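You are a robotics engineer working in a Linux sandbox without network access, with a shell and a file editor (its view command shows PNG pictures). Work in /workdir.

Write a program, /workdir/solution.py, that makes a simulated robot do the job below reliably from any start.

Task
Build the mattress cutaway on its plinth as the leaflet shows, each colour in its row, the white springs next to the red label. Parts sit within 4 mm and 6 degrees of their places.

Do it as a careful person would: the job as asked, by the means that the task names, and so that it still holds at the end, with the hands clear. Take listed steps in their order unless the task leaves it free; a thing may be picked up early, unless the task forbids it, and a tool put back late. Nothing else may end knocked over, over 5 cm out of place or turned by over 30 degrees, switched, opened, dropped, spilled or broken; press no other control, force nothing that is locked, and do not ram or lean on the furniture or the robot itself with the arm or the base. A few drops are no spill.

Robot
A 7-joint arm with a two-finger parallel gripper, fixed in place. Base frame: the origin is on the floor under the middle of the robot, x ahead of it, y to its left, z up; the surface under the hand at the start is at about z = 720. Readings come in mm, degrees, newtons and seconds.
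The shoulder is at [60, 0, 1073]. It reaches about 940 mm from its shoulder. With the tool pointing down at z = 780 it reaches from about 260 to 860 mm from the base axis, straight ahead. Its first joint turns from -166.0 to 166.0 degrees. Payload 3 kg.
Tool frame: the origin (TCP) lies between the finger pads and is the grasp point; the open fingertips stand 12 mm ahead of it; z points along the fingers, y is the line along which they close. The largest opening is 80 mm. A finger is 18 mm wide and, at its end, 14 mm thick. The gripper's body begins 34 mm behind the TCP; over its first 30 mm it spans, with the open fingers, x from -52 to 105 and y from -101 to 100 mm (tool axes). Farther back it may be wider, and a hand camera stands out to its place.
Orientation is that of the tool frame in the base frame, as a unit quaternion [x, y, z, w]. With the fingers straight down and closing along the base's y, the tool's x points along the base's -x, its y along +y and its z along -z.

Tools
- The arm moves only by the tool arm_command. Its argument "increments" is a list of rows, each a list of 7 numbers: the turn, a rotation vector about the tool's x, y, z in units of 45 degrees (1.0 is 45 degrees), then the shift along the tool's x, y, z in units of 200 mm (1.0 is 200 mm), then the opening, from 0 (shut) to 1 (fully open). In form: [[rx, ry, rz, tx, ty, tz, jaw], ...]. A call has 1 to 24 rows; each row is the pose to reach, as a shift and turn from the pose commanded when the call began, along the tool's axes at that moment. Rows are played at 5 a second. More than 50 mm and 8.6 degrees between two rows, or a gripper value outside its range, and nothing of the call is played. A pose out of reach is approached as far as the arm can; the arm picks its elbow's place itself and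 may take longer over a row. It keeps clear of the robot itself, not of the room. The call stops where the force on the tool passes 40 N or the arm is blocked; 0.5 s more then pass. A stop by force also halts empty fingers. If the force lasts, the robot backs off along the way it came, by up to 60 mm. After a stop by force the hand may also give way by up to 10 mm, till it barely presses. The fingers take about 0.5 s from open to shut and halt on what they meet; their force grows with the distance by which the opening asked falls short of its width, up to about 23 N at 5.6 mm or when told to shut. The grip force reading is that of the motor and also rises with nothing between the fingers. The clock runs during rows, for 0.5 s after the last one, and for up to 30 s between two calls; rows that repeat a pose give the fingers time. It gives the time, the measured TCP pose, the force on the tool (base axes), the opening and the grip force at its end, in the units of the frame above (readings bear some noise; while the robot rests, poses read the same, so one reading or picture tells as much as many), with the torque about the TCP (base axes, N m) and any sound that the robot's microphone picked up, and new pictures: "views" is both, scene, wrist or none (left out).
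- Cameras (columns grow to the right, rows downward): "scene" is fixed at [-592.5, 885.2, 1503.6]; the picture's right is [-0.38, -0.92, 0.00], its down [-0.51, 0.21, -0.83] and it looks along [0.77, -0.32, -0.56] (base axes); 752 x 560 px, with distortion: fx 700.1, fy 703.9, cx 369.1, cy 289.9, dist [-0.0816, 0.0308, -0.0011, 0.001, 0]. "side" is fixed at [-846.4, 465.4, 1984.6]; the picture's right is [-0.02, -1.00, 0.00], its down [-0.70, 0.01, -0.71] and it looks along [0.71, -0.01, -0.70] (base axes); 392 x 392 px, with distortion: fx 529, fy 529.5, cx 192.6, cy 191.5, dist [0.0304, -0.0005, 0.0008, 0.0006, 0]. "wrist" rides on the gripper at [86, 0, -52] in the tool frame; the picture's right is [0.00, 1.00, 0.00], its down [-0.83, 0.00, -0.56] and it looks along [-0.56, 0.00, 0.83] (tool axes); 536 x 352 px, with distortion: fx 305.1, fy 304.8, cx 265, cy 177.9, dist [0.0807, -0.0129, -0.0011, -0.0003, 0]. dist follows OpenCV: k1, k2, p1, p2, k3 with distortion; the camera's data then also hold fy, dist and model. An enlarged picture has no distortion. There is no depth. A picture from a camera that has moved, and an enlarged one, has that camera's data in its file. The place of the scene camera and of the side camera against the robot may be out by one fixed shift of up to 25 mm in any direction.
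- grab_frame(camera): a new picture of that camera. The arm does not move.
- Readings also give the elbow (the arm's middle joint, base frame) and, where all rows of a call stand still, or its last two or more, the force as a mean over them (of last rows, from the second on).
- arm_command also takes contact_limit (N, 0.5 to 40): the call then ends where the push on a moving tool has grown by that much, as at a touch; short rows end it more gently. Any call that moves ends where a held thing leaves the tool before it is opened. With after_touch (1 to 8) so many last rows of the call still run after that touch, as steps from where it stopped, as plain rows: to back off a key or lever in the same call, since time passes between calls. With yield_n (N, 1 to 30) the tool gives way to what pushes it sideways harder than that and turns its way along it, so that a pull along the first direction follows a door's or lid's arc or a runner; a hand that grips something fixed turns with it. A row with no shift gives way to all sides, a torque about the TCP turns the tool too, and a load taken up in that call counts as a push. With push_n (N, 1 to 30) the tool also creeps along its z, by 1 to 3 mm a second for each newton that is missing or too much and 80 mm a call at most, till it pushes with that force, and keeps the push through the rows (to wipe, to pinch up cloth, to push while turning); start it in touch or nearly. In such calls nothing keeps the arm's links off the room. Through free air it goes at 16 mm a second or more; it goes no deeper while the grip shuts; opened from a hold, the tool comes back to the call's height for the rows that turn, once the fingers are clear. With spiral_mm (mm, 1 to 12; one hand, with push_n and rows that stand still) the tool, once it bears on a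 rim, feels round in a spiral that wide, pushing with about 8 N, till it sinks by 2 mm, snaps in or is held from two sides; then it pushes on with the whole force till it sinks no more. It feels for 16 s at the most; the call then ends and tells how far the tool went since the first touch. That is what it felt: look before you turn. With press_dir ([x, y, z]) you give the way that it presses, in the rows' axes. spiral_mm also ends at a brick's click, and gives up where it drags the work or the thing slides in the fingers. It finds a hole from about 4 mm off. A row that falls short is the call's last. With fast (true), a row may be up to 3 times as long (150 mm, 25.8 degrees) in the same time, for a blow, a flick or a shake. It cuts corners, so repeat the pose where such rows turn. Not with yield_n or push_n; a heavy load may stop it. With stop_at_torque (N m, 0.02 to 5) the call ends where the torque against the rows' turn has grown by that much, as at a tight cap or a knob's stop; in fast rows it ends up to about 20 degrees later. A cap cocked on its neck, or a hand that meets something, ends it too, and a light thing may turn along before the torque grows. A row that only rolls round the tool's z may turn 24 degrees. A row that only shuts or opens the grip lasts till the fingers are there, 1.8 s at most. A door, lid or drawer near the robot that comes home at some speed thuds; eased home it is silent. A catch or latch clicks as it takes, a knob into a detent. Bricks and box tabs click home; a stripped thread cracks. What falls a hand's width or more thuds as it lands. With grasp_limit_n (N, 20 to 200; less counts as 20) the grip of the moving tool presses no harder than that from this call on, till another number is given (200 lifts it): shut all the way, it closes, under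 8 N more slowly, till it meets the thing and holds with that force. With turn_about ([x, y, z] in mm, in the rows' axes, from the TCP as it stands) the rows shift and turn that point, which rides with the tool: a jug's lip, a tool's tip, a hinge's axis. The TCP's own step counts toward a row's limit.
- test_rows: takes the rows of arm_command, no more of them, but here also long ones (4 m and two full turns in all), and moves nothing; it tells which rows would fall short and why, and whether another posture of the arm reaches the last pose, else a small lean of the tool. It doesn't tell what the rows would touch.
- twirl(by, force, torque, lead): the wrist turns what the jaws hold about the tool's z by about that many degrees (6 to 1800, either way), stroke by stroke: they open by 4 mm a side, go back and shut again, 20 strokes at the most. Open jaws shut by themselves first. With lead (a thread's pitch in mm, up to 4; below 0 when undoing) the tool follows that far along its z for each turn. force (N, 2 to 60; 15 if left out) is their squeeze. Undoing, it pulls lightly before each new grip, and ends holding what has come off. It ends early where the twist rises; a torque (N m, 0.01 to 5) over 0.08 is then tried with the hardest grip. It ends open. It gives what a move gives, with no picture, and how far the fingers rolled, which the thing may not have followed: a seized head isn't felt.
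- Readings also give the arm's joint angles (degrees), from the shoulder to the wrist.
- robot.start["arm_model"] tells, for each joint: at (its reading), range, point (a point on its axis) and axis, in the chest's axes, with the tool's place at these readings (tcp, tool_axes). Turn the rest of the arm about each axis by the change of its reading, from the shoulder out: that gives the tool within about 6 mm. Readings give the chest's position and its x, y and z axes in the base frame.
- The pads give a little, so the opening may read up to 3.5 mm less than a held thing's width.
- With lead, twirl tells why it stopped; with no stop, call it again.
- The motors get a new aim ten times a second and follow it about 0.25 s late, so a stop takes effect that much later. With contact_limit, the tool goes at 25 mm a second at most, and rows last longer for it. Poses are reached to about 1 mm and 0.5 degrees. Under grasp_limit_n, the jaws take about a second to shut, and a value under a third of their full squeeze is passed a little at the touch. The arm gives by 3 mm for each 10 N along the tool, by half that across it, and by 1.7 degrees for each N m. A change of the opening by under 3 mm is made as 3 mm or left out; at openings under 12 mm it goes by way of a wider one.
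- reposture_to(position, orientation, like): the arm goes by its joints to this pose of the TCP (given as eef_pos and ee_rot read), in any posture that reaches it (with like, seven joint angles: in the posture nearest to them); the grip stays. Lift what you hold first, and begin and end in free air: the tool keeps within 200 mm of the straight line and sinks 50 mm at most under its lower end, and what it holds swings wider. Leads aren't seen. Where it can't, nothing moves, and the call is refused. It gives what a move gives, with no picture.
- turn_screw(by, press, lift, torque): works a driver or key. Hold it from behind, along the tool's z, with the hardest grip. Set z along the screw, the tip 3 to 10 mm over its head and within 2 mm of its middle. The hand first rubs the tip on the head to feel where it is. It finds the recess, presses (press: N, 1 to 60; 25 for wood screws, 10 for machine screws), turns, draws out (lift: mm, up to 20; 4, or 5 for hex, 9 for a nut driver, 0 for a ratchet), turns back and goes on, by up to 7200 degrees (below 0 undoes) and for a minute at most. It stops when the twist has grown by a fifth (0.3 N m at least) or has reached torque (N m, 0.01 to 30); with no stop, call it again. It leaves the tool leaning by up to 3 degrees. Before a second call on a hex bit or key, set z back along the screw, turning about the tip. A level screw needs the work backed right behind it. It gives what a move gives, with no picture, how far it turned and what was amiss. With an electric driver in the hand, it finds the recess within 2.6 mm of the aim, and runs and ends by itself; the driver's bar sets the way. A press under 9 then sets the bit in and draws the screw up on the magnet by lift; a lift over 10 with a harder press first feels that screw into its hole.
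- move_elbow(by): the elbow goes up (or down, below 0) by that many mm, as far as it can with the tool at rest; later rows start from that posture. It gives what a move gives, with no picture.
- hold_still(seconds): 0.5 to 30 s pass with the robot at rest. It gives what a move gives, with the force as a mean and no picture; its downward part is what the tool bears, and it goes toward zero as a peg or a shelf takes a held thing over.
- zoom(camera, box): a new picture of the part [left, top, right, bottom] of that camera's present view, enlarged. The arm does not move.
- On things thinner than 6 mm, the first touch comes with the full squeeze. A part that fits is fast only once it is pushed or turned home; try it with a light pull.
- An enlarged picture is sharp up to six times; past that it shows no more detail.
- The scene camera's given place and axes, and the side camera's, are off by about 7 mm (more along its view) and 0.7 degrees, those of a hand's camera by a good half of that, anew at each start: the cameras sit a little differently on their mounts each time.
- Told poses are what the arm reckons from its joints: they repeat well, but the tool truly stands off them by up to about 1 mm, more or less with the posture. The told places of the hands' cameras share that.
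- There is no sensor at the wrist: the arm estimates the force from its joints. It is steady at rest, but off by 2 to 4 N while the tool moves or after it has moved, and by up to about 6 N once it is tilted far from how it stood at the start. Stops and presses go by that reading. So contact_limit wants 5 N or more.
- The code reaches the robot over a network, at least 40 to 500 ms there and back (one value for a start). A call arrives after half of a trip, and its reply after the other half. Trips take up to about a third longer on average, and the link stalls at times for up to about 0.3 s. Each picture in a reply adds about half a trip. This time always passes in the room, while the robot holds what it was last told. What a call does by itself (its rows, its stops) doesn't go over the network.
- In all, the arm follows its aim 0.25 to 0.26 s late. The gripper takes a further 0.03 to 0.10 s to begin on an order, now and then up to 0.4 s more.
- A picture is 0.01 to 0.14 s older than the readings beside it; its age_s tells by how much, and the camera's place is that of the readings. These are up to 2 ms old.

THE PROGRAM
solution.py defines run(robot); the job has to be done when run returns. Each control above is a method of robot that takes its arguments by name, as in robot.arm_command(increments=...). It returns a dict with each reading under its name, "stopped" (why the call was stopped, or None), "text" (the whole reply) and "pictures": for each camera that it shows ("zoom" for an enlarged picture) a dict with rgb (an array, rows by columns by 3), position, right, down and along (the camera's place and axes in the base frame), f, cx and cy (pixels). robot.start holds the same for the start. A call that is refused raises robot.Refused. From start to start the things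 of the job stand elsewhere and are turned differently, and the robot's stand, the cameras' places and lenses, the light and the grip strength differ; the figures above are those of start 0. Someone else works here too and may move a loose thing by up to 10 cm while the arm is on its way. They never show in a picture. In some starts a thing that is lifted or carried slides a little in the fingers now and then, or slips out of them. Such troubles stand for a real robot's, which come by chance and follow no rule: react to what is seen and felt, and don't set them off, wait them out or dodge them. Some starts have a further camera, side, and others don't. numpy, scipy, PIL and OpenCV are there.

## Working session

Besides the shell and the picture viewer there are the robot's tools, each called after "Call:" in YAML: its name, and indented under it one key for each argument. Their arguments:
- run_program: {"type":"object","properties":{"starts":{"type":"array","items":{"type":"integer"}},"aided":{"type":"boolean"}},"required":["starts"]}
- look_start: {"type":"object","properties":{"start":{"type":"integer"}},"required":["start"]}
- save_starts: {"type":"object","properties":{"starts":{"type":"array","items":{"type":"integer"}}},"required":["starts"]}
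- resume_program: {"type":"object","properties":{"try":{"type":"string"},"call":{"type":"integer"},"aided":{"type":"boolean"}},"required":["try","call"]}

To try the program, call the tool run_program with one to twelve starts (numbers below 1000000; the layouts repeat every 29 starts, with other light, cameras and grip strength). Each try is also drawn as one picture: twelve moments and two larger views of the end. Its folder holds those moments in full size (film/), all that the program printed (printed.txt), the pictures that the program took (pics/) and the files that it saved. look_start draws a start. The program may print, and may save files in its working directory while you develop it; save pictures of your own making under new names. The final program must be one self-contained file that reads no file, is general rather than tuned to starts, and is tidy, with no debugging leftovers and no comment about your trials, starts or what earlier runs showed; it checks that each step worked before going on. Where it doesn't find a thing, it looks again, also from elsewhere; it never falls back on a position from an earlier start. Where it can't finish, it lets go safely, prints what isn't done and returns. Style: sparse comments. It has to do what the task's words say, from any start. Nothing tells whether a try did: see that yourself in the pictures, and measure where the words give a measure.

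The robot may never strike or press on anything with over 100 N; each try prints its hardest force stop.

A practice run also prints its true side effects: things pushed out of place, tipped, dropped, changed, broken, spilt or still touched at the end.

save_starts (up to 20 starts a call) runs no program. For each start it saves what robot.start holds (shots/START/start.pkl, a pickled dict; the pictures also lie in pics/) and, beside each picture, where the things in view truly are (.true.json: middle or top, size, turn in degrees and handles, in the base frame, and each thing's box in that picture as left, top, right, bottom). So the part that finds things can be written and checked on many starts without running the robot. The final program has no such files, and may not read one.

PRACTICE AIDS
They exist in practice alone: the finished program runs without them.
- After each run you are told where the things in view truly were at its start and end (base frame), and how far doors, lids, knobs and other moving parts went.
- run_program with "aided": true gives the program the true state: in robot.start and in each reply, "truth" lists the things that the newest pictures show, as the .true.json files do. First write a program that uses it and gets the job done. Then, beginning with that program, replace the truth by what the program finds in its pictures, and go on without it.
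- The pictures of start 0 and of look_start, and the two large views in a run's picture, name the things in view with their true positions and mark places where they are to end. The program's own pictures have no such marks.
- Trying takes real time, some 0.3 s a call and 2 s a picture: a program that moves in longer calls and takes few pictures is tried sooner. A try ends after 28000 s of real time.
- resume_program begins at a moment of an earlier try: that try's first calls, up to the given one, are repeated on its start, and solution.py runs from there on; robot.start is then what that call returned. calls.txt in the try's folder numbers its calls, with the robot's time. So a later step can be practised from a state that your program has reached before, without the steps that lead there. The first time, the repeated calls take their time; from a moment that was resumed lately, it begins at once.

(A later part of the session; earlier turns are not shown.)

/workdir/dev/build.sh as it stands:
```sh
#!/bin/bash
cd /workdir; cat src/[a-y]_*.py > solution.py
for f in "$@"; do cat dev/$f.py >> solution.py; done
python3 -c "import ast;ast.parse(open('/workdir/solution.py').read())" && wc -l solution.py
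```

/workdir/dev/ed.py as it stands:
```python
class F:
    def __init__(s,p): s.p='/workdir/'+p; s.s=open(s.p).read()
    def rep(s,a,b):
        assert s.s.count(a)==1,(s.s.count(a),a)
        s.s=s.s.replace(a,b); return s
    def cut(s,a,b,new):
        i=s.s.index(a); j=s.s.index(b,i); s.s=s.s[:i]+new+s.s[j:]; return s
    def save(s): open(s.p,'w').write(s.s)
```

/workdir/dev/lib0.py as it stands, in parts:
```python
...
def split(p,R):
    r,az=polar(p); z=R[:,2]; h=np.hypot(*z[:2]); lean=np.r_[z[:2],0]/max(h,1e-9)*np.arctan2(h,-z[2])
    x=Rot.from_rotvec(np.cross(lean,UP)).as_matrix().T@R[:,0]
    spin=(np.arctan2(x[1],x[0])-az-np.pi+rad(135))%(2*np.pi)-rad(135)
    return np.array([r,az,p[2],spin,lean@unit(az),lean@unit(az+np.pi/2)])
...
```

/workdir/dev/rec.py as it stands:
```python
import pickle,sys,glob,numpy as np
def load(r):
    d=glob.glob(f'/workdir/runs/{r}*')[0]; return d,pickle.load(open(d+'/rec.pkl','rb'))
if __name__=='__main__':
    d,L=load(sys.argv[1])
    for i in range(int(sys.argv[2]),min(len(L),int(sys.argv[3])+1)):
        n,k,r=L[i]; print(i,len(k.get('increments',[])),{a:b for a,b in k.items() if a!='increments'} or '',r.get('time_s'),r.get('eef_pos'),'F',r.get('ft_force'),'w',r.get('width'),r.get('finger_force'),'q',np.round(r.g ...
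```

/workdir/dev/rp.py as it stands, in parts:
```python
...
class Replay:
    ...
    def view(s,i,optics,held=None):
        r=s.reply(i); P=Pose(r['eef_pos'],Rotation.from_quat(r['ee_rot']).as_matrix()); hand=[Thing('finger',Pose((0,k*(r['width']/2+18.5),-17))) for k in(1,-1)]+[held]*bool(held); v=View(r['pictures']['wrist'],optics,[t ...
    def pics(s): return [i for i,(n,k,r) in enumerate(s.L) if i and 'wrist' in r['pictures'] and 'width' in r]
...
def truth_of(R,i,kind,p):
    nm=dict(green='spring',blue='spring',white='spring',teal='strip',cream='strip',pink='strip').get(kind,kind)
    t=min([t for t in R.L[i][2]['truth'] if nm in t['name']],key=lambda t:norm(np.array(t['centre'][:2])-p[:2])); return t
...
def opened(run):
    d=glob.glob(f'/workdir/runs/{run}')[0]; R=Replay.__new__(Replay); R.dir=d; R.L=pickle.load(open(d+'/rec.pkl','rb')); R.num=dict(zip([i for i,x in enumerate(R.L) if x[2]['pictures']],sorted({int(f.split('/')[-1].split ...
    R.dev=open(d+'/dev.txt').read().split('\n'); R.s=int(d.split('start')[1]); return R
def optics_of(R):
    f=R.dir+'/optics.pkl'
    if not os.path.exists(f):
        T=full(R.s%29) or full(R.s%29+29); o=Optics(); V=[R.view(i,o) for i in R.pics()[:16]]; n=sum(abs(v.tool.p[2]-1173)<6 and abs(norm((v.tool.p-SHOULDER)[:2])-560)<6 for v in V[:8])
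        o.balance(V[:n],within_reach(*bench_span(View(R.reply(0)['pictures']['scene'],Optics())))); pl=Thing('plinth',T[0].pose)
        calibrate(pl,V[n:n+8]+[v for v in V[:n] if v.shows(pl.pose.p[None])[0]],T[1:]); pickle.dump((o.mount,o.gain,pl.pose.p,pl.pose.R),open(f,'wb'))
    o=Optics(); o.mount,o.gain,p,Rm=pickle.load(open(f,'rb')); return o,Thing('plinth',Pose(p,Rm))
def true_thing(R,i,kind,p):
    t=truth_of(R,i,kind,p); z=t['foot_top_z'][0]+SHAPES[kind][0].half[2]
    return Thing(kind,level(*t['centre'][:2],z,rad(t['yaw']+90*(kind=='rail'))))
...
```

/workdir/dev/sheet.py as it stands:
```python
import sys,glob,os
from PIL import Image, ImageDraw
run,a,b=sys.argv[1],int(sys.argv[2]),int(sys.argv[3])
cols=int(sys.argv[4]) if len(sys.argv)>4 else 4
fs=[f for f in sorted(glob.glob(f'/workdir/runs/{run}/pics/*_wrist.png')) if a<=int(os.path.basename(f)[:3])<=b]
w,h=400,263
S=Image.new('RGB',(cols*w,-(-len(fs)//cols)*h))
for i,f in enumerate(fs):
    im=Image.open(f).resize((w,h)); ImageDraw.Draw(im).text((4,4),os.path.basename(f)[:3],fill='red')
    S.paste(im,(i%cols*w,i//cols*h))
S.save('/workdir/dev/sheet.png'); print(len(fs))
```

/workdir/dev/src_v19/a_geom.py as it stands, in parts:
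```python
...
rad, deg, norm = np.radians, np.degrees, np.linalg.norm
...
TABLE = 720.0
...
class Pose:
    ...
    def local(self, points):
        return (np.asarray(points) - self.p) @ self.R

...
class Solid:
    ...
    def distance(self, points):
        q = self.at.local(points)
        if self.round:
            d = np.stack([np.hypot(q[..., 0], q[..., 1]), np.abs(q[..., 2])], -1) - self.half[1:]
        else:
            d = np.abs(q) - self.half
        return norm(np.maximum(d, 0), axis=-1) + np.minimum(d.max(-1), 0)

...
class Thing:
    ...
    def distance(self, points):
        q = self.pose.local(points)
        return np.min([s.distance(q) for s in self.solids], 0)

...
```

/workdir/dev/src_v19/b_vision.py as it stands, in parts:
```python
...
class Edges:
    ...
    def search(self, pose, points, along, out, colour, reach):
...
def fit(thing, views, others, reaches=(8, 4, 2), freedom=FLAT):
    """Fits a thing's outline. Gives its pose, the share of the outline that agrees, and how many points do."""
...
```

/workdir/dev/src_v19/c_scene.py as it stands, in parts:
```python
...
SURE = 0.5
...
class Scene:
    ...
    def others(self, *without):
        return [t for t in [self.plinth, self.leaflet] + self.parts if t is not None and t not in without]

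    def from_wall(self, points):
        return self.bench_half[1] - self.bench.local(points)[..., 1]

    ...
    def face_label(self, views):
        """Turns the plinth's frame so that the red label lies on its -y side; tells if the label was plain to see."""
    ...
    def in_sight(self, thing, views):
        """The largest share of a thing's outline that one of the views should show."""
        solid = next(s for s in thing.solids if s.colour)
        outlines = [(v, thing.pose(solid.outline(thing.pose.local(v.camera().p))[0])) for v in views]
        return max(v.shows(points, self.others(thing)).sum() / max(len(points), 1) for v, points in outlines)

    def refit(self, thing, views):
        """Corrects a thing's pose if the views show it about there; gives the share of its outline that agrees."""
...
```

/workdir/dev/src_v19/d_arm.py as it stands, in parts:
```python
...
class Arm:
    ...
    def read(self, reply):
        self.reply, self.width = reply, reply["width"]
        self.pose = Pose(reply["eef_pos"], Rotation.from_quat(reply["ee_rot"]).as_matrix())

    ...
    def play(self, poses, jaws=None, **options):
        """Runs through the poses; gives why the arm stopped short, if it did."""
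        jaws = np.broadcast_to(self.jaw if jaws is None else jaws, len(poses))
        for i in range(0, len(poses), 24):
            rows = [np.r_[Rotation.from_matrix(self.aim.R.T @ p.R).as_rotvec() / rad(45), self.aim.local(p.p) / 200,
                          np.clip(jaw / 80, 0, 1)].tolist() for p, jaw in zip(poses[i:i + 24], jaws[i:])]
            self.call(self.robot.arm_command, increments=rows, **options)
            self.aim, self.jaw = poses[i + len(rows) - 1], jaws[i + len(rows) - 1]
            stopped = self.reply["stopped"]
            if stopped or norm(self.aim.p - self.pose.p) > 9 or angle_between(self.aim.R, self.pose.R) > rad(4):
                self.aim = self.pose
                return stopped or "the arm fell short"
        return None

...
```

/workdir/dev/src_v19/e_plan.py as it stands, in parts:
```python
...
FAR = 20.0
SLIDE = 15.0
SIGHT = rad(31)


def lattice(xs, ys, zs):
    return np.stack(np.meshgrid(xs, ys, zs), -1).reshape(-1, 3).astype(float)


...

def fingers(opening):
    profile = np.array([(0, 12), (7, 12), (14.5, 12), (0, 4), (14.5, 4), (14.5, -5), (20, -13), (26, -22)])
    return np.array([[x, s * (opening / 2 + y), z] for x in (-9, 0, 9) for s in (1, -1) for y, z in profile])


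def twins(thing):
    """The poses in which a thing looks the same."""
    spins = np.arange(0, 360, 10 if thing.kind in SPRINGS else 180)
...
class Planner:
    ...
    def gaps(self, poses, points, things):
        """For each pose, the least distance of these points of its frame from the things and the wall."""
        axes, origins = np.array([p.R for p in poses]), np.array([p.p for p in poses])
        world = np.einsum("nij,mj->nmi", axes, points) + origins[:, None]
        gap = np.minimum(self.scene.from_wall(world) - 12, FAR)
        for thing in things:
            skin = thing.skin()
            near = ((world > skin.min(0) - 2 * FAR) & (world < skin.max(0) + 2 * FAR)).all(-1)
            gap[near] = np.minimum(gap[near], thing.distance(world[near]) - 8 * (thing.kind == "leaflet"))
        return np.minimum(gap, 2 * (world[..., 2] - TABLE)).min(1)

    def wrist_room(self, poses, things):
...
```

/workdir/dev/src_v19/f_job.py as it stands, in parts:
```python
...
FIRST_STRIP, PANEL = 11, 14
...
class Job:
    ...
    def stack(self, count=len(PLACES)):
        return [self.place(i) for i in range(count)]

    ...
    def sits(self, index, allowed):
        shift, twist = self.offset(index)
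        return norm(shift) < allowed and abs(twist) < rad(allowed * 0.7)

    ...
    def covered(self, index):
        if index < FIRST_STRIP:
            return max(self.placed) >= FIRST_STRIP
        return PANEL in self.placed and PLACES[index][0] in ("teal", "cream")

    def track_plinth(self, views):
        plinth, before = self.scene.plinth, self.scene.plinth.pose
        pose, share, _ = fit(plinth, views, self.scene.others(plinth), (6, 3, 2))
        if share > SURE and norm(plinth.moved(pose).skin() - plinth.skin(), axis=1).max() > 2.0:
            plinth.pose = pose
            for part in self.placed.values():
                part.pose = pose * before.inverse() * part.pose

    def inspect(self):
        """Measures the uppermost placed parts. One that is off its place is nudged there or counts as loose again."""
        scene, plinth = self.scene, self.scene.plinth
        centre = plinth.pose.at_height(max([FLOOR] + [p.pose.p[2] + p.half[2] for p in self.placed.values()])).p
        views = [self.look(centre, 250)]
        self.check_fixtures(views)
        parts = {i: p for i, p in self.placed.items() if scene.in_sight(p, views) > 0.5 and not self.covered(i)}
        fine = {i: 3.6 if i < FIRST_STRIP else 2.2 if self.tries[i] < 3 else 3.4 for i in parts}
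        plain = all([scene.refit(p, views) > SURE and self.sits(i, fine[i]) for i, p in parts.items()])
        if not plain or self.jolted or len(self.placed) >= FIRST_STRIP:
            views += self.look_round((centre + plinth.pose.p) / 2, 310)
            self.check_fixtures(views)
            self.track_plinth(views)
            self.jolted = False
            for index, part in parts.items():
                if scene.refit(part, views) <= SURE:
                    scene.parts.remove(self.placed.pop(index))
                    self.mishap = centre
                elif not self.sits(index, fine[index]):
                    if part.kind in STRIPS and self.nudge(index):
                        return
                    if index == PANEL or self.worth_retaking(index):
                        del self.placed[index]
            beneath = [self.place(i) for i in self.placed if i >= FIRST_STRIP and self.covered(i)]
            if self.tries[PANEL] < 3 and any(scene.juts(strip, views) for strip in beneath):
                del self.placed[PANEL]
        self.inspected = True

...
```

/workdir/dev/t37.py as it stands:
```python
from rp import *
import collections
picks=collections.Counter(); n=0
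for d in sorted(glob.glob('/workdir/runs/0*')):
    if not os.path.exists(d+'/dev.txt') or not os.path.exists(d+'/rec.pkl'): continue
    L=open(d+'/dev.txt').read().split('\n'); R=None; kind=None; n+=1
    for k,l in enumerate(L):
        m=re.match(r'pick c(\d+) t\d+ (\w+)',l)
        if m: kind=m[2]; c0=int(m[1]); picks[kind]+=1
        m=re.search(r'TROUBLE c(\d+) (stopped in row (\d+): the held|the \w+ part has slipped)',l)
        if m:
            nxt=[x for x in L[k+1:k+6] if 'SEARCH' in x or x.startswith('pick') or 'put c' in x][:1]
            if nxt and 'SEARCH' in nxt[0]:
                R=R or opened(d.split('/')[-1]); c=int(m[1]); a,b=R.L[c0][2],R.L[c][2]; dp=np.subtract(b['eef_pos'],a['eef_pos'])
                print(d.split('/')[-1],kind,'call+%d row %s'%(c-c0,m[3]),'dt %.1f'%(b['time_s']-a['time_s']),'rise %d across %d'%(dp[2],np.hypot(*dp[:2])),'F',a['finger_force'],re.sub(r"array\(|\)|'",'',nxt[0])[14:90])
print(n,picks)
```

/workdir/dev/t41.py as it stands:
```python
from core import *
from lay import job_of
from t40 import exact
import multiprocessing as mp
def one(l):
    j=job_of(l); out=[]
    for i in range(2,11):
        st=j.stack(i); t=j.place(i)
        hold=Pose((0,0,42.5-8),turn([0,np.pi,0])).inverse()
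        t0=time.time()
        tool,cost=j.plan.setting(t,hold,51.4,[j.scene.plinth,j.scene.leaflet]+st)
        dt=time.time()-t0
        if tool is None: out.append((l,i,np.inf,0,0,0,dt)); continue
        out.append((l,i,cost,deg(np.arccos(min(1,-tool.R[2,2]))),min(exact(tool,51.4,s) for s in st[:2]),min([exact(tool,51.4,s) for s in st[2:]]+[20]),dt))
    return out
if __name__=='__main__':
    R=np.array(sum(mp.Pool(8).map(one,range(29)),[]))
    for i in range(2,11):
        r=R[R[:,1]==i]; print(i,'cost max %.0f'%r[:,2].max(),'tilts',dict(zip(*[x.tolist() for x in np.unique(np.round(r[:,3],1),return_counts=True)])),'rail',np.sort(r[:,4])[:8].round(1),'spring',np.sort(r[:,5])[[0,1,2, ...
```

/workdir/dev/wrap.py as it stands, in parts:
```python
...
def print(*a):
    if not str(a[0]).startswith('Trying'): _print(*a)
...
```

```bash
cd /workdir/dev; python3 - <<'E'
from ed import F
f=F('src/e_plan.py')
f.rep('''def fingers(opening):
    profile = np.array([(0, 12), (7, 12), (14.5, 12), (0, 4), (14.5, 4), (14.5, -5), (20, -13), (26, -22)])
    return np.array([[x, s * (opening / 2 + y), z] for x in (-9, 0, 9) for s in (1, -1) for y, z in profile])
''','''def fingers(opening):
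    """Points on both fingers, close enough together that no corner gets in between them."""
    section = np.vstack([lattice(np.linspace(-9, 9, 8), (0, 1), [1]), lattice((-9, 9), np.arange(1, 6) / 6, [1])])
    profile = (14.5, 12), (14.5, 4), (14.5, -5), (17.2, -9), (20, -13), (26, -22)
    finger = np.vstack([section * [1, thickness, z] for thickness, z in profile]) + [0, opening / 2, 0]
    return np.vstack([finger, finger * [1, -1, 1]])
''')
f.rep('''        world = np.einsum("nij,mj->nmi", axes, points) + origins[:, None]
        gap = np.minimum(self.scene.from_wall(world) - 12, FAR)
        for thing in things:
            skin = thing.skin()
            near = ((world > skin.min(0) - 2 * FAR) & (world < skin.max(0) + 2 * FAR)).all(-1)
            gap[near] = np.minimum(gap[near], thing.distance(world[near]) - 8 * (thing.kind == "leaflet"))
        return np.minimum(gap, 2 * (world[..., 2] - TABLE)).min(1)
''','''        world = points @ axes.transpose(0, 2, 1) + origins[:, None]
        gap = np.minimum(self.scene.from_wall(world) - 12, 2 * (world[..., 2] - TABLE)).min(1).clip(None, FAR)
        low, high = world.min(1) - 1.5 * FAR, world.max(1) + 1.5 * FAR
        for thing in things:
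            skin = thing.skin()
            near = ((low < skin.max(0)) & (high > skin.min(0))).all(1)
            gap[near] = np.minimum(gap[near], thing.distance(world[near]).min(1) - BERTH.get(thing.kind, 0))
        return gap
''')
f.rep('''SIGHT = rad(31)
''','''SIGHT = rad(31)
BERTH = {"leaflet": 8.0, "rail": 1.0}
''')
f.save()
E
sed -i 's/Pool(8)/Pool(2)/; s/range(29)/range(0,29,4)/; s/\[\[0,1,2,14\]\]/[[0,1,2,5]]/' t41.py; python3 t41.py
```

```text
2 cost max 3 tilts {0.0: 8} rail [11.  11.  13.8 13.8 13.8 13.8 13.8 13.8] spring [20. 20. 20. 20.] t 0.34
3 cost max 3 tilts {0.0: 8} rail [11.  11.  11.  11.  11.  11.  13.8 13.8] spring [20. 20. 20. 20.] t 0.36
4 cost max 2 tilts {0.0: 8} rail [55.1 55.1 55.1 55.1 55.1 55.1 55.1 55.1] spring [14.6 14.6 14.6 14.6] t 0.45
5 cost max 20 tilts {5.0: 8} rail [3.2 3.2 3.2 3.2 3.2 3.2 3.2 3.2] spring [6.9 6.9 6.9 6.9] t 0.46
6 cost max 20 tilts {5.0: 8} rail [3.2 3.2 3.2 3.2 3.2 3.2 3.2 3.2] spring [6.9 6.9 6.9 6.9] t 0.46
7 cost max 8 tilts {0.0: 8} rail [45.8 45.8 45.8 45.8 49.9 49.9 49.9 49.9] spring [2.5 2.5 2.5 2.5] t 0.58
8 cost max 18 tilts {5.0: 8} rail [4.3 4.3 4.3 4.3 4.3 4.3 4.3 4.3] spring [8.3 8.3 8.3 8.3] t 0.51
9 cost max 18 tilts {5.0: 8} rail [4.3 4.3 4.3 4.3 4.3 4.3 4.3 4.3] spring [8.3 8.3 8.3 8.3] t 0.50
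10 cost max 8 tilts {0.0: 8} rail [45.8 45.8 45.8 45.8 49.9 49.9 49.9 49.9] spring [2.5 2.5 2.5 2.5] t 0.64
```

```bash
cd /workdir/dev; python3 t37.py 2>&1 | cut -c1-200 | tail -30; cat t38.py; ls -d ../runs/*/ | wc -l; ls ../runs/*/rec.pkl | cut -d/ -f3 | cut -c1-3 | uniq -c | tr '\n' ' '
```

```text
019_start147 pink call+1 row 5 dt 1.6 rise 107 across 0 F 2.4 lacks [] new [(pink, [581.,  73., 731.], 0, [0.6 0.5 0. ] y-0.2 t0]
019_start148 white call+1 row 14 dt 3.9 rise 133 across 215 F 25.1 lacks [] new [(white, [442., 463., 762.], 0, [ 1.4 -0.5  0. ] y0.0 t0]
019_start151 green call+1 row 7 dt 2.5 rise 132 across 3 F 42.4 acks [] new [(green, [154., 708., 762.], 0, [-1.  -0.2  0. ] y0.0 t0]
019_start156 white call+1 row 6 dt 2.1 rise 111 across 0 F 43.8 lacks [] new [(white, [188., 496., 762.], 0, [-0.1 -0.   0. ] y0.0 t0]
019_start169 green call+1 row 6 dt 2.2 rise 130 across 0 F 29.3 lacks [] new [(green, [216., 703., 762.], 0, [-0.9  0.2  0. ] y0.0 t0]
020_start178 rail call+2 row 11 dt 8.6 rise 146 across 558 F 33.1 acks [] new [(rail, [361., 436., 793.], 1, [ 0.8 -0.3  1.2] y-0.3 t0]
020_start184 rail call+1 row 7 dt 2.1 rise 110 across 0 F 21.8 acks [] new [(rail, [797., 158., 762.], 0, [ 0.8 -0.2  0. ] y0.4 t0]
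021_start190 green call+1 row 8 dt 2.8 rise 136 across 0 F 30.8 lacks [] new [(green, [284., 697., 762.], 0, [ 0.9 -1.6  0. ] y0.0 t0]
021_start194 white call+1 row 6 dt 2.2 rise 88 across 0 F 39.8 lacks [] new [(white, [399., 554., 762.], 0, [0.  0.5 0. ] y0.0 t0]
022_start210 green call+1 row 6 dt 2.3 rise 106 across 0 F 33.2 lacks [] new [(green, [ 77., 531., 762.], 0, [-0.7  0.7  0. ] y0.0 t0]
022_start215 green call+1 row 18 dt 4.7 rise 116 across 194 F 20.2 acks [] new [(green, [205., 508., 762.], 0, [-0.8  0.1  0. ] y0.0 t0]
023_start217 green call+1 row 24 dt 6.2 rise 146 across 307 F 30.7 acks [] new [(green, [409., 412., 775.], 87, [-1.  -0.7 -0.4] y0.0 t92]
023_start221 panel call+1 row 7 dt 1.9 rise 110 across 0 F 24.5 lacks [] new [(panel, [713., 448., 728.], 0, [-0.4 -0.6  0. ] y-0.5 t0]
023_start225 panel call+1 row 5 dt 1.6 rise 79 across 0 F 26.1 lacks [] new [(panel, [731., 345., 728.], 0, [0.8 1.2 0. ] y-0.5 t0]
023_start230 green call+1 row 8 dt 2.9 rise 117 across 2 F 37.0 lacks [] new [(green, [ 96., 600., 762.], 0, [ 0.4 -0.1  0. ] y0.0 t0]
023_start230 blue call+1 row 15 dt 4.3 rise 147 across 31 F 37.0 lacks [] new [(blue, [265., 739., 762.], 0, [0.1 0.2 0. ] y0.0 t0]
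023_start230 panel call+1 row 8 dt 2.3 rise 141 across 0 F 36.4 lacks [] new [(panel, [789., 343., 728.], 0, [0.6 0.8 0. ] y0.3 t0]
023_start240 teal call+1 row 5 dt 1.5 rise 85 across 0 F 3.1 lacks [] new [(teal, [508., 141., 731.], 0, [0.4 0.4 0. ] y-0.4 t0]
024_start245 green call+1 row 7 dt 2.7 rise 116 across 0 F 44.3 lacks [] new [(green, [118., 436., 762.], 0, [ 0. -1.  0.] y0.0 t0]
025_start255 green call+1 row 6 dt 2.4 rise 94 across 0 F 36.5 acks [] new [(green, [208., 716., 762.], 0, [-0.4  0.1  0. ] y0.0 t0]
027_start258 cream call+1 row 5 dt 1.7 rise 81 across 0 F 3.6 lacks [] new [(cream, [720., 235., 731.], 0, [ 0.  -0.2  0. ] y0.4 t0]
027_start258 pink call+1 row 11 dt 2.8 rise 149 across 8 F 3.1 lacks [] new [(pink, [676., 167., 731.], 0, [-0.2 -0.4  0. ] y0.3 t0]
108 Counter({'green': 325, 'blue': 313, 'white': 268, 'rail': 218, 'panel': 84, 'teal': 81, 'cream': 72, 'pink': 72})
import sys,importlib.util,pickle,hashlib
sys.path.insert(0,'/workdir/dev')
import rp, numpy as np
def load(f):
    s=importlib.util.spec_from_file_location('m',f); m=importlib.util.module_from_spec(s); s.loader.exec_module(m); return m
m=load(sys.argv[1]); R=rp.Replay(sys.argv[2]); log=[]; nx=R.next
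def n(name,k): log.append(k.get('increments',[[0]])); return nx(name,k)
R.next=n
try: m.run(R)
except rp.End: pass
pickle.dump(log,open(sys.argv[3],'wb')); print(len(log))
136
      4 012       8 013       4 014      12 016      12 018      12 019       8 020      12 021       8 022      12 023       7 024       6 025       3 027 
```

```bash
cd /workdir/dev; cat > t42.py <<'E'
from rp import *
import multiprocessing as mp
def one(run):
    try:
        R=opened(run)
        if 'is built' not in open(R.dir+'/printed.txt').read(): return []
        o,pl=optics_of(R)
        c=[int(re.search(r'insp c(\d+) 14',l).group(1)) for l in R.dev if re.search(r'insp c(\d+) 14',l)][-1]
    except Exception as e: return []
    P=[i for i in R.pics() if i<=c][-4:]; V=[R.view(i,o) for i in P]
    j=Job.__new__(Job); sc=j.scene=Scene(); sc.plinth=pl; sc.face_label([R.view(i,o) for i in R.pics()[4:16]])
    t=truth_of(R,P[0],'plinth',pl.pose.p)
    if norm(np.array(t['centre'][:2])-pl.pose.p[:2])>3: return []
    sc.parts=j.stack(); out=[]
    for i in (0,1,8,9,10):
        p=sc.parts[i]; sight=sc.in_sight(p,V); pose,share,n=fit(p,V,sc.others(p))
        tt=true_thing(R,P[0],p.kind,p.pose.p) if i<2 else p
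        out.append((R.s,i,sight,share,n,*p.pose.local(pose.p)[:2],*p.pose.local(tt.pose.p)[:2]))
    return out
if __name__=='__main__':
    runs=[d.split('/')[-1] for d in sorted(glob.glob('/workdir/runs/02[0-57]_*'))]
    A=np.array(sum(mp.Pool(2).map(one,runs),[])); np.save('t42.npy',A)
    for name,r in (('rails',A[A[:,1]<2]),('white',A[A[:,1]>2])):
        print(name,len(r),'sight',np.percentile(r[:,2],[0,10,50]),'share',np.sort(r[:,3])[:6],np.median(r[:,3]),'n',np.percentile(r[:,4],[0,10,50]),'err',np.sort(norm(r[:,5:7]-r[:,7:9],axis=1))[-5:])
E
time python3 t42.py
```

```text
rails 62 sight [0.09 0.11 0.19] share [0.54 0.58 0.61 0.73 0.75 0.81] 1.0 n [11.  17.1 30.5] err [ 3.6   4.16  5.71  6.8  10.31]
white 93 sight [0.   0.   0.07] share [0. 0. 0. 0. 0. 0.] 0.0 n [0. 0. 0.] err [2.03 2.72 2.87 4.41 6.77]
real	0m21.919s
user	0m36.649s
sys	0m0.824s
```

```bash
cd /workdir/dev; cat > t43.py <<'E'
from rp import *
import multiprocessing as mp
def one(run):
    try:
        R=opened(run)
        if any('TROUBLE' in l and 'left the tool' not in l or 'UNPLACED' in l for l in R.dev): return []
        o,pl=optics_of(R)
    except Exception as e: return []
    j=Job.__new__(Job); sc=j.scene=Scene(); sc.plinth=pl; sc.face_label([R.view(i,o) for i in R.pics()[4:16]]); out=[]; last=0
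    for l in R.dev:
        m=re.search(r'put c(\d+)',l)
        if m: last=int(m.group(1))
        m=re.search(r'insp c(\d+) (\d+)',l)
        if not m or int(m.group(2))>11: continue
        c,k=int(m.group(1)),int(m.group(2))
        P=[i for i in R.pics() if last<i<=c][-4:]; V=[R.view(i,o) for i in P]
        t=truth_of(R,P[0],'plinth',pl.pose.p)
        if norm(np.array(t['centre'][:2])-pl.pose.p[:2])>2: return out
        sc.parts=j.stack(k+1)
        for W in ([V[:1]]+[V]*(len(V)>1)):
          for i in range(min(k+1,11)):
            p=sc.parts[i]; sight=sc.in_sight(p,W); pose,share,n=fit(p,W,sc.others(p))
            try: tt=true_thing(R,P[0],p.kind,p.pose.p)
            except ValueError: continue
            out.append((R.s,k,len(W),i,sight,share,n,*p.pose.local(pose.p)[:2],*p.pose.local(tt.pose.p)[:2]))
    return out
if __name__=='__main__':
    runs=[d.split('/')[-1] for d in sorted(glob.glob('/workdir/runs/02[1-57]_*'))]
    A=np.array(sum(mp.Pool(2).map(one,runs),[])); np.save('t43.npy',A)
    for name,a in (('rails',A[A[:,3]<2]),('springs',A[A[:,3]>=2])):
      for nv in (1,4):
       for cov in (0,1):
        for lo,hi in ((0,.2),(.2,.3),(.3,.4),(.4,.5),(.5,1.1)):
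          r=a[(a[:,2]==nv)&(a[:,4]>=lo)&(a[:,4]<hi)&((a[:,1]==11)==cov)]
          if len(r): print(name,nv,'cov',cov,(lo,hi),len(r),'share',np.sort(r[:,5])[:4],'n',np.sort(r[:,6])[:3],'err',np.sort(norm(r[:,7:9]-r[:,9:11],axis=1))[-4:])
E
time python3 t43.py
```

```text
rails 1 cov 0 (0.4, 0.5) 49 share [0.78 0.8  0.81 0.81] n [36. 38. 39.] err [2.36 2.4  3.09 3.49]
rails 1 cov 0 (0.5, 1.1) 382 share [0.8  0.81 0.81 0.81] n [44. 46. 46.] err [2.64 2.7  3.08 3.3 ]
rails 1 cov 1 (0.3, 0.4) 36 share [0.88 0.91 0.91 0.97] n [30. 30. 31.] err [2.17 2.31 2.4  2.68]
rails 4 cov 0 (0.5, 1.1) 63 share [0.9  0.95 0.95 0.96] n [198. 198. 198.] err [1.88 2.08 2.16 2.42]
rails 4 cov 1 (0.3, 0.4) 16 share [0.97 0.98 0.99 1.  ] n [128. 131. 132.] err [2.09 2.1  2.32 3.11]
rails 4 cov 1 (0.4, 0.5) 5 share [0.94 0.98 1.   1.  ] n [141. 143. 147.] err [1.42 1.42 1.78 2.  ]
rails 4 cov 1 (0.5, 1.1) 15 share [0.92 0.93 0.95 0.98] n [156. 157. 158.] err [1.5  1.5  2.53 2.64]
springs 1 cov 0 (0.5, 1.1) 897 share [0.56 0.63 0.65 0.65] n [29. 32. 34.] err [2.31 2.35 2.5  2.55]
springs 1 cov 1 (0, 0.2) 54 share [0. 0. 0. 0.] n [0. 0. 0.] err [1.62 1.66 1.67 1.97]
springs 1 cov 1 (0.5, 1.1) 108 share [0.63 0.65 0.69 0.69] n [33. 33. 36.] err [2.1  2.36 2.53 2.82]
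springs 4 cov 0 (0.5, 1.1) 211 share [0.65 0.72 0.72 0.73] n [119. 121. 122.] err [1.74 1.84 1.87 2.32]
springs 4 cov 1 (0, 0.2) 54 share [0. 0. 0. 0.] n [0. 0. 0.] err [1.7  1.71 1.76 1.97]
springs 4 cov 1 (0.5, 1.1) 108 share [0.7  0.71 0.71 0.72] n [111. 112. 113.] err [1.57 1.59 1.59 1.77]
real	0m56.098s
user	1m42.446s
sys	0m0.777s
```

```bash
cd /workdir/dev; python3 - <<'E'
from ed import F
f=F('src/f_job.py')
f.rep('''    def track_plinth(self, views):''','''    def uppermost(self, views):
        return {i: p for i, p in self.placed.items() if not self.covered(i) and self.scene.in_sight(p, views) > 0.25}

    def track_plinth(self, views):''')
f.rep('''        parts = {i: p for i, p in self.placed.items() if scene.in_sight(p, views) > 0.5 and not self.covered(i)}
        fine = {i: 3.6 if i < FIRST_STRIP else 2.2 if self.tries[i] < 3 else 3.4 for i in parts}
        plain = all([scene.refit(p, views) > SURE and self.sits(i, fine[i]) for i, p in parts.items()])
''','''        fine = [3.6 if i < FIRST_STRIP else 2.2 if tries < 3 else 3.4 for i, tries in enumerate(self.tries)]
        plain = all([scene.refit(p, views) > SURE and self.sits(i, fine[i]) for i, p in self.uppermost(views).items()])
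''')
f.rep('''            for index, part in parts.items():
                if scene.refit(part, views) <= SURE:''','''            for index, part in self.uppermost(views).items():
                if scene.refit(part, views) <= SURE:''')
f.save()
E
cd ..; cat runs/026_start263/printed.txt; sed -n 28,100p runs/026_start263/calls.txt | sed 's/ arm_command//' | tr '\n' ';'; python3 dev/sheet.py 026_start263 36 120 5
```

```text
Trying again: the rail part does not go down.
The cutaway is built.
28 70.6 s;29 71.7 s;30 75.2 s;31 76.3 s;32 87.0 s;33 88.1 s;34 91.2 s;35 93.6 s;36 94.9 s;37 100.6 s;38 101.7 s;39 102.8 s;40 107.1 s;41 110.1 s;42 111.4 s;43 113.7 s;44 117.4 s;45 118.5 s;46 125.1 s;47 126.1 s;48 132.6 s;49 134.7 s;50 136.0 s;51 137.3 s;52 139.5 s;53 140.8 s;54 146.6 s;55 149.9 s;56 151.0 s;57 155.7 s;58 157.3 s;59 158.6 s;60 159.9 s;61 161.9 s;62 163.6 s;63 164.9 s;64 166.2 s;65 168.0 s;66 169.7 s;67 171.0 s;68 172.3 s;69 173.8 s;70 175.0 s;71 176.3 s;72 177.8 s;73 179.2 s;74 180.9 s;75 182.2 s;76 183.5 s;77 184.9 s;78 186.2 s;79 187.5 s;80 188.8 s;81 190.3 s;82 192.0 s;83 193.9 s;84 195.9 s;85 201.0 s;86 202.1 s;87 206.9 s;88 208.2 s;89 209.5 s;90 210.7 s;91 212.5 s;92 214.1 s;93 215.4 s;94 217.7 s;95 222.4 s;96 223.5 s;97 229.6 s;98 231.4 s;99 232.5 s;100 236.4 s;8
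```

View /workdir/dev/sheet.png

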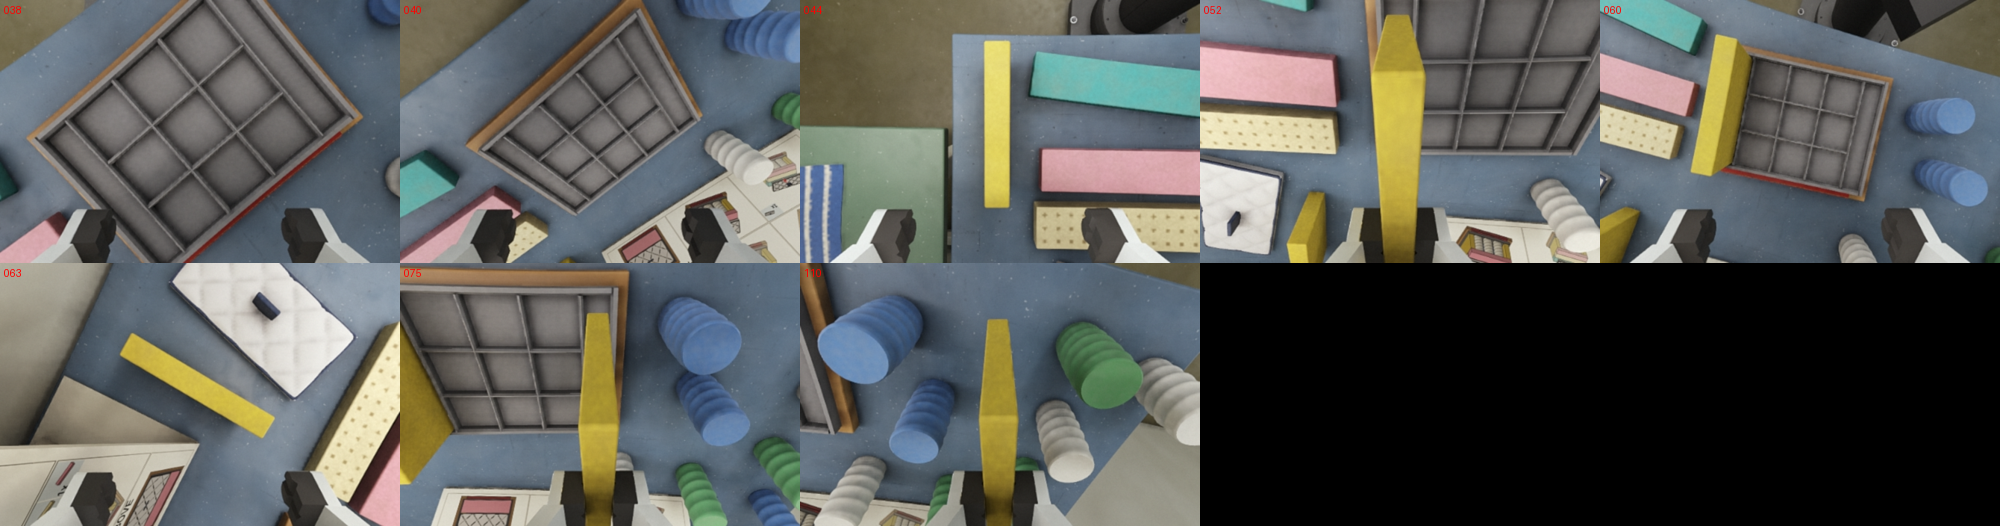

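```bash
cd /workdir; head -12 runs/027_start263/dev.txt | cut -c1-170; cat > solution.py <<'E'
def run(robot):
    s = robot.start
    print(s["stopped"], s["eef_pos"], s["ft_force"], s["width"])
    r = robot.zoom(camera="scene", box=[200, 130, 560, 400])
    r = robot.grab_frame(camera="wrist")
    for t in r.get("truth") or []:
        if "rail" in t["name"]: print(t["name"][:12], t["centre"], t.get("tilt"))
E
```

```text
survey c32 parts 15 mount [ 0.2 -4.3 -8.4 -0.1 -0.1  0.1  0.6] plinth [0.5 0.1 8. ] y0.2 t0 bench [485.2 298.6] agree 0.83 gain [ 9.7 10.3 10.9]
pick c37 t94 rail err [1.2 0.7 0. ] y0.4 t0 w 12.2 23.2 st [53. -0.  0.] str 519 el 1287
  put c42 rail  inhand [-0.  0.  1.] t0 gap [1.2] tip [0. 0.]
    insp c46 0 seen [ 0.7 -0.3] TRUE [-0.5 -0.1  0. ] y0.0 t0 
pick c54 t140 rail err [0.3 0.9 0. ] y0.4 t0 w 12.2 22.7 st [18.  0. -0.] str 628 el 1214
  put c61 rail  inhand [-1.  0.  0.] t0 gap [0.0] tip [0. 0.]
    insp c65 1 seen [-0.3  0.3] TRUE [-0.2 -0.6  0. ] y0.0 t0 
pick c70 t182 green err [0.5 0.8 0. ] y0.0 t0 w 45.6 22.9 st [45.  0. -0.] str 541 el 1257
  put c75 green  inhand [-2. -0. -0.] t0 gap [-0.2] tip [0. 0.]
    insp c79 2 seen [ 1.3 -0. ] TRUE [ 1.2 -0.4  0. ] y0.0 t0 
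pick c86 t227 green err [-0.4  0.9  0. ] y0.0 t0 w 45.6 22.6 st [42. -0.  0.] str 525 el 1281
  put c91 green  inhand [-1.  0.  1.] t0 gap [0.2] tip [0. 0.]
```

Call:
resume_program:
  try: "026_start263"
  call: 57
  aided: true

```text
start 263: the program ran to its end; ended at 157 s after 2 calls; force stops 0; side effects: cutaway rail1 is still touched; picture: runs/030_start263/film.png
truly, at the start (base frame, mm): sample plinth middle [382.0, 255.0, 736.0], turned 140.0 degrees; pocket spring middle [128.0, 518.0, 762.0], turned -128.0 degrees; pocket spring middle [19.0, 519.0, 762.0], turned 164.0 degrees; pocket spring middle [399.0, 472.0, 762.0], turned -102.0 degrees; pocket spring middle [212.0, 335.0, 762.0], turned -126.0 degrees; pocket spring middle [261.0, 707.0, 762.0], turned 28.0 degrees; pocket spring middle [237.0, 420.0, 762.0], turned -69.0 degrees; pocket spring middle [325.0, 567.0, 762.0], turned -111.0 degrees; pocket spring middle [71.0, 444.0, 762.0], turned 99.0 degrees; pocket spring middle [207.0, 591.0, 762.0], turned -33.0 degrees; foam edge rail middle [658.0, -79.0, 762.0], turned -44.0 degrees; foam edge rail middle [731.0, 304.0, 762.0], turned 132.0 degrees; foam strip middle [582.0, 74.0, 731.0], turned -45.0 degrees; foam strip middle [635.0, 120.0, 731.0], turned -44.0 degrees; foam strip middle [519.0, -9.0, 731.0], turned -52.0 degrees; quilted top panel middle [793.0, 202.0, 738.0], turned -151.0 degrees
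truly, at the end (base frame, mm): sample plinth middle [382.0, 255.0, 736.0], turned 140.0 degrees; pocket spring middle [128.0, 518.0, 762.0], turned -128.0 degrees; pocket spring middle [19.0, 519.0, 762.0], turned 164.0 degrees; pocket spring middle [399.0, 472.0, 762.0], turned -102.0 degrees; pocket spring middle [212.0, 335.0, 762.0], turned -126.0 degrees; pocket spring middle [261.0, 707.0, 762.0], turned 28.0 degrees; pocket spring middle [237.0, 420.0, 762.0], turned -69.0 degrees; pocket spring middle [325.0, 567.0, 762.0], turned -111.0 degrees; pocket spring middle [71.0, 444.0, 762.0], turned 99.0 degrees; pocket spring middle [207.0, 591.0, 762.0], turned -33.0 degrees; foam edge rail middle [456.0, 193.0, 784.0], turned -40.0 degrees; foam edge rail middle [307.0, 315.0, 793.0], turned 140.0 degrees; foam strip middle [582.0, 74.0, 731.0], turned -45.0 degrees; foam strip middle [635.0, 120.0, 731.0], turned -44.0 degrees; foam strip middle [519.0, -9.0, 731.0], turned -52.0 degrees; quilted top panel middle [793.0, 202.0, 738.0], turned -151.0 degrees
stopped in row 16: the force on the tool changed by as much as was asked; the commanded pose now lies on the row's line, as far along as the tool got [292.7, 297.7, 836.4] [-0.3, -1.0, 0.6] 11.8
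foam edge ra [456.0, 193.0, 784.0] 0
foam edge ra [307.0, 315.0, 793.0] 5
```

Call:
resume_program:
  try: "026_start263"
  call: 93
  aided: true

```text
start 263: the program ran to its end; ended at 217 s after 2 calls; force stops 0; side effects: none; picture: runs/031_start263/film.png
truly, at the start (base frame, mm): sample plinth middle [382.0, 255.0, 736.0], turned 140.0 degrees; pocket spring middle [128.0, 518.0, 762.0], turned -128.0 degrees; pocket spring middle [19.0, 519.0, 762.0], turned 164.0 degrees; pocket spring middle [399.0, 472.0, 762.0], turned -102.0 degrees; pocket spring middle [212.0, 335.0, 762.0], turned -126.0 degrees; pocket spring middle [261.0, 707.0, 762.0], turned 28.0 degrees; pocket spring middle [237.0, 420.0, 762.0], turned -69.0 degrees; pocket spring middle [325.0, 567.0, 762.0], turned -111.0 degrees; pocket spring middle [71.0, 444.0, 762.0], turned 99.0 degrees; pocket spring middle [207.0, 591.0, 762.0], turned -33.0 degrees; foam edge rail middle [658.0, -79.0, 762.0], turned -44.0 degrees; foam edge rail middle [731.0, 304.0, 762.0], turned 132.0 degrees; foam strip middle [582.0, 74.0, 731.0], turned -45.0 degrees; foam strip middle [635.0, 120.0, 731.0], turned -44.0 degrees; foam strip middle [519.0, -9.0, 731.0], turned -52.0 degrees; quilted top panel middle [793.0, 202.0, 738.0], turned -151.0 degrees
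truly, at the end (base frame, mm): sample plinth middle [382.0, 255.0, 736.0], turned 140.0 degrees; pocket spring middle [128.0, 518.0, 762.0], turned -128.0 degrees; pocket spring middle [19.0, 519.0, 762.0], turned 164.0 degrees; pocket spring middle [399.0, 472.0, 762.0], turned -102.0 degrees; pocket spring middle [212.0, 335.0, 762.0], turned -126.0 degrees; pocket spring middle [261.0, 707.0, 762.0], turned 28.0 degrees; pocket spring middle [237.0, 420.0, 762.0], turned -69.0 degrees; pocket spring middle [325.0, 567.0, 762.0], turned -111.0 degrees; pocket spring middle [71.0, 444.0, 762.0], turned 99.0 degrees; pocket spring middle [207.0, 591.0, 762.0], turned -33.0 degrees; foam edge rail middle [456.0, 193.0, 784.0], turned -40.0 degrees; foam edge rail middle [158.0, 429.0, 762.0], turned 150.0 degrees; foam strip middle [582.0, 74.0, 731.0], turned -45.0 degrees; foam strip middle [635.0, 120.0, 731.0], turned -44.0 degrees; foam strip middle [519.0, -9.0, 731.0], turned -52.0 degrees; quilted top panel middle [793.0, 202.0, 738.0], turned -151.0 degrees
None [144.7, 406.6, 804.2] [0.7, 0.2, 0.8] 35.7
foam edge ra [456.0, 193.0, 784.0] 0
foam edge ra [158.0, 429.0, 762.0] 0
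```

```bash
cd /workdir; dev/build.sh wrap
```

```text
1581 solution.py
```

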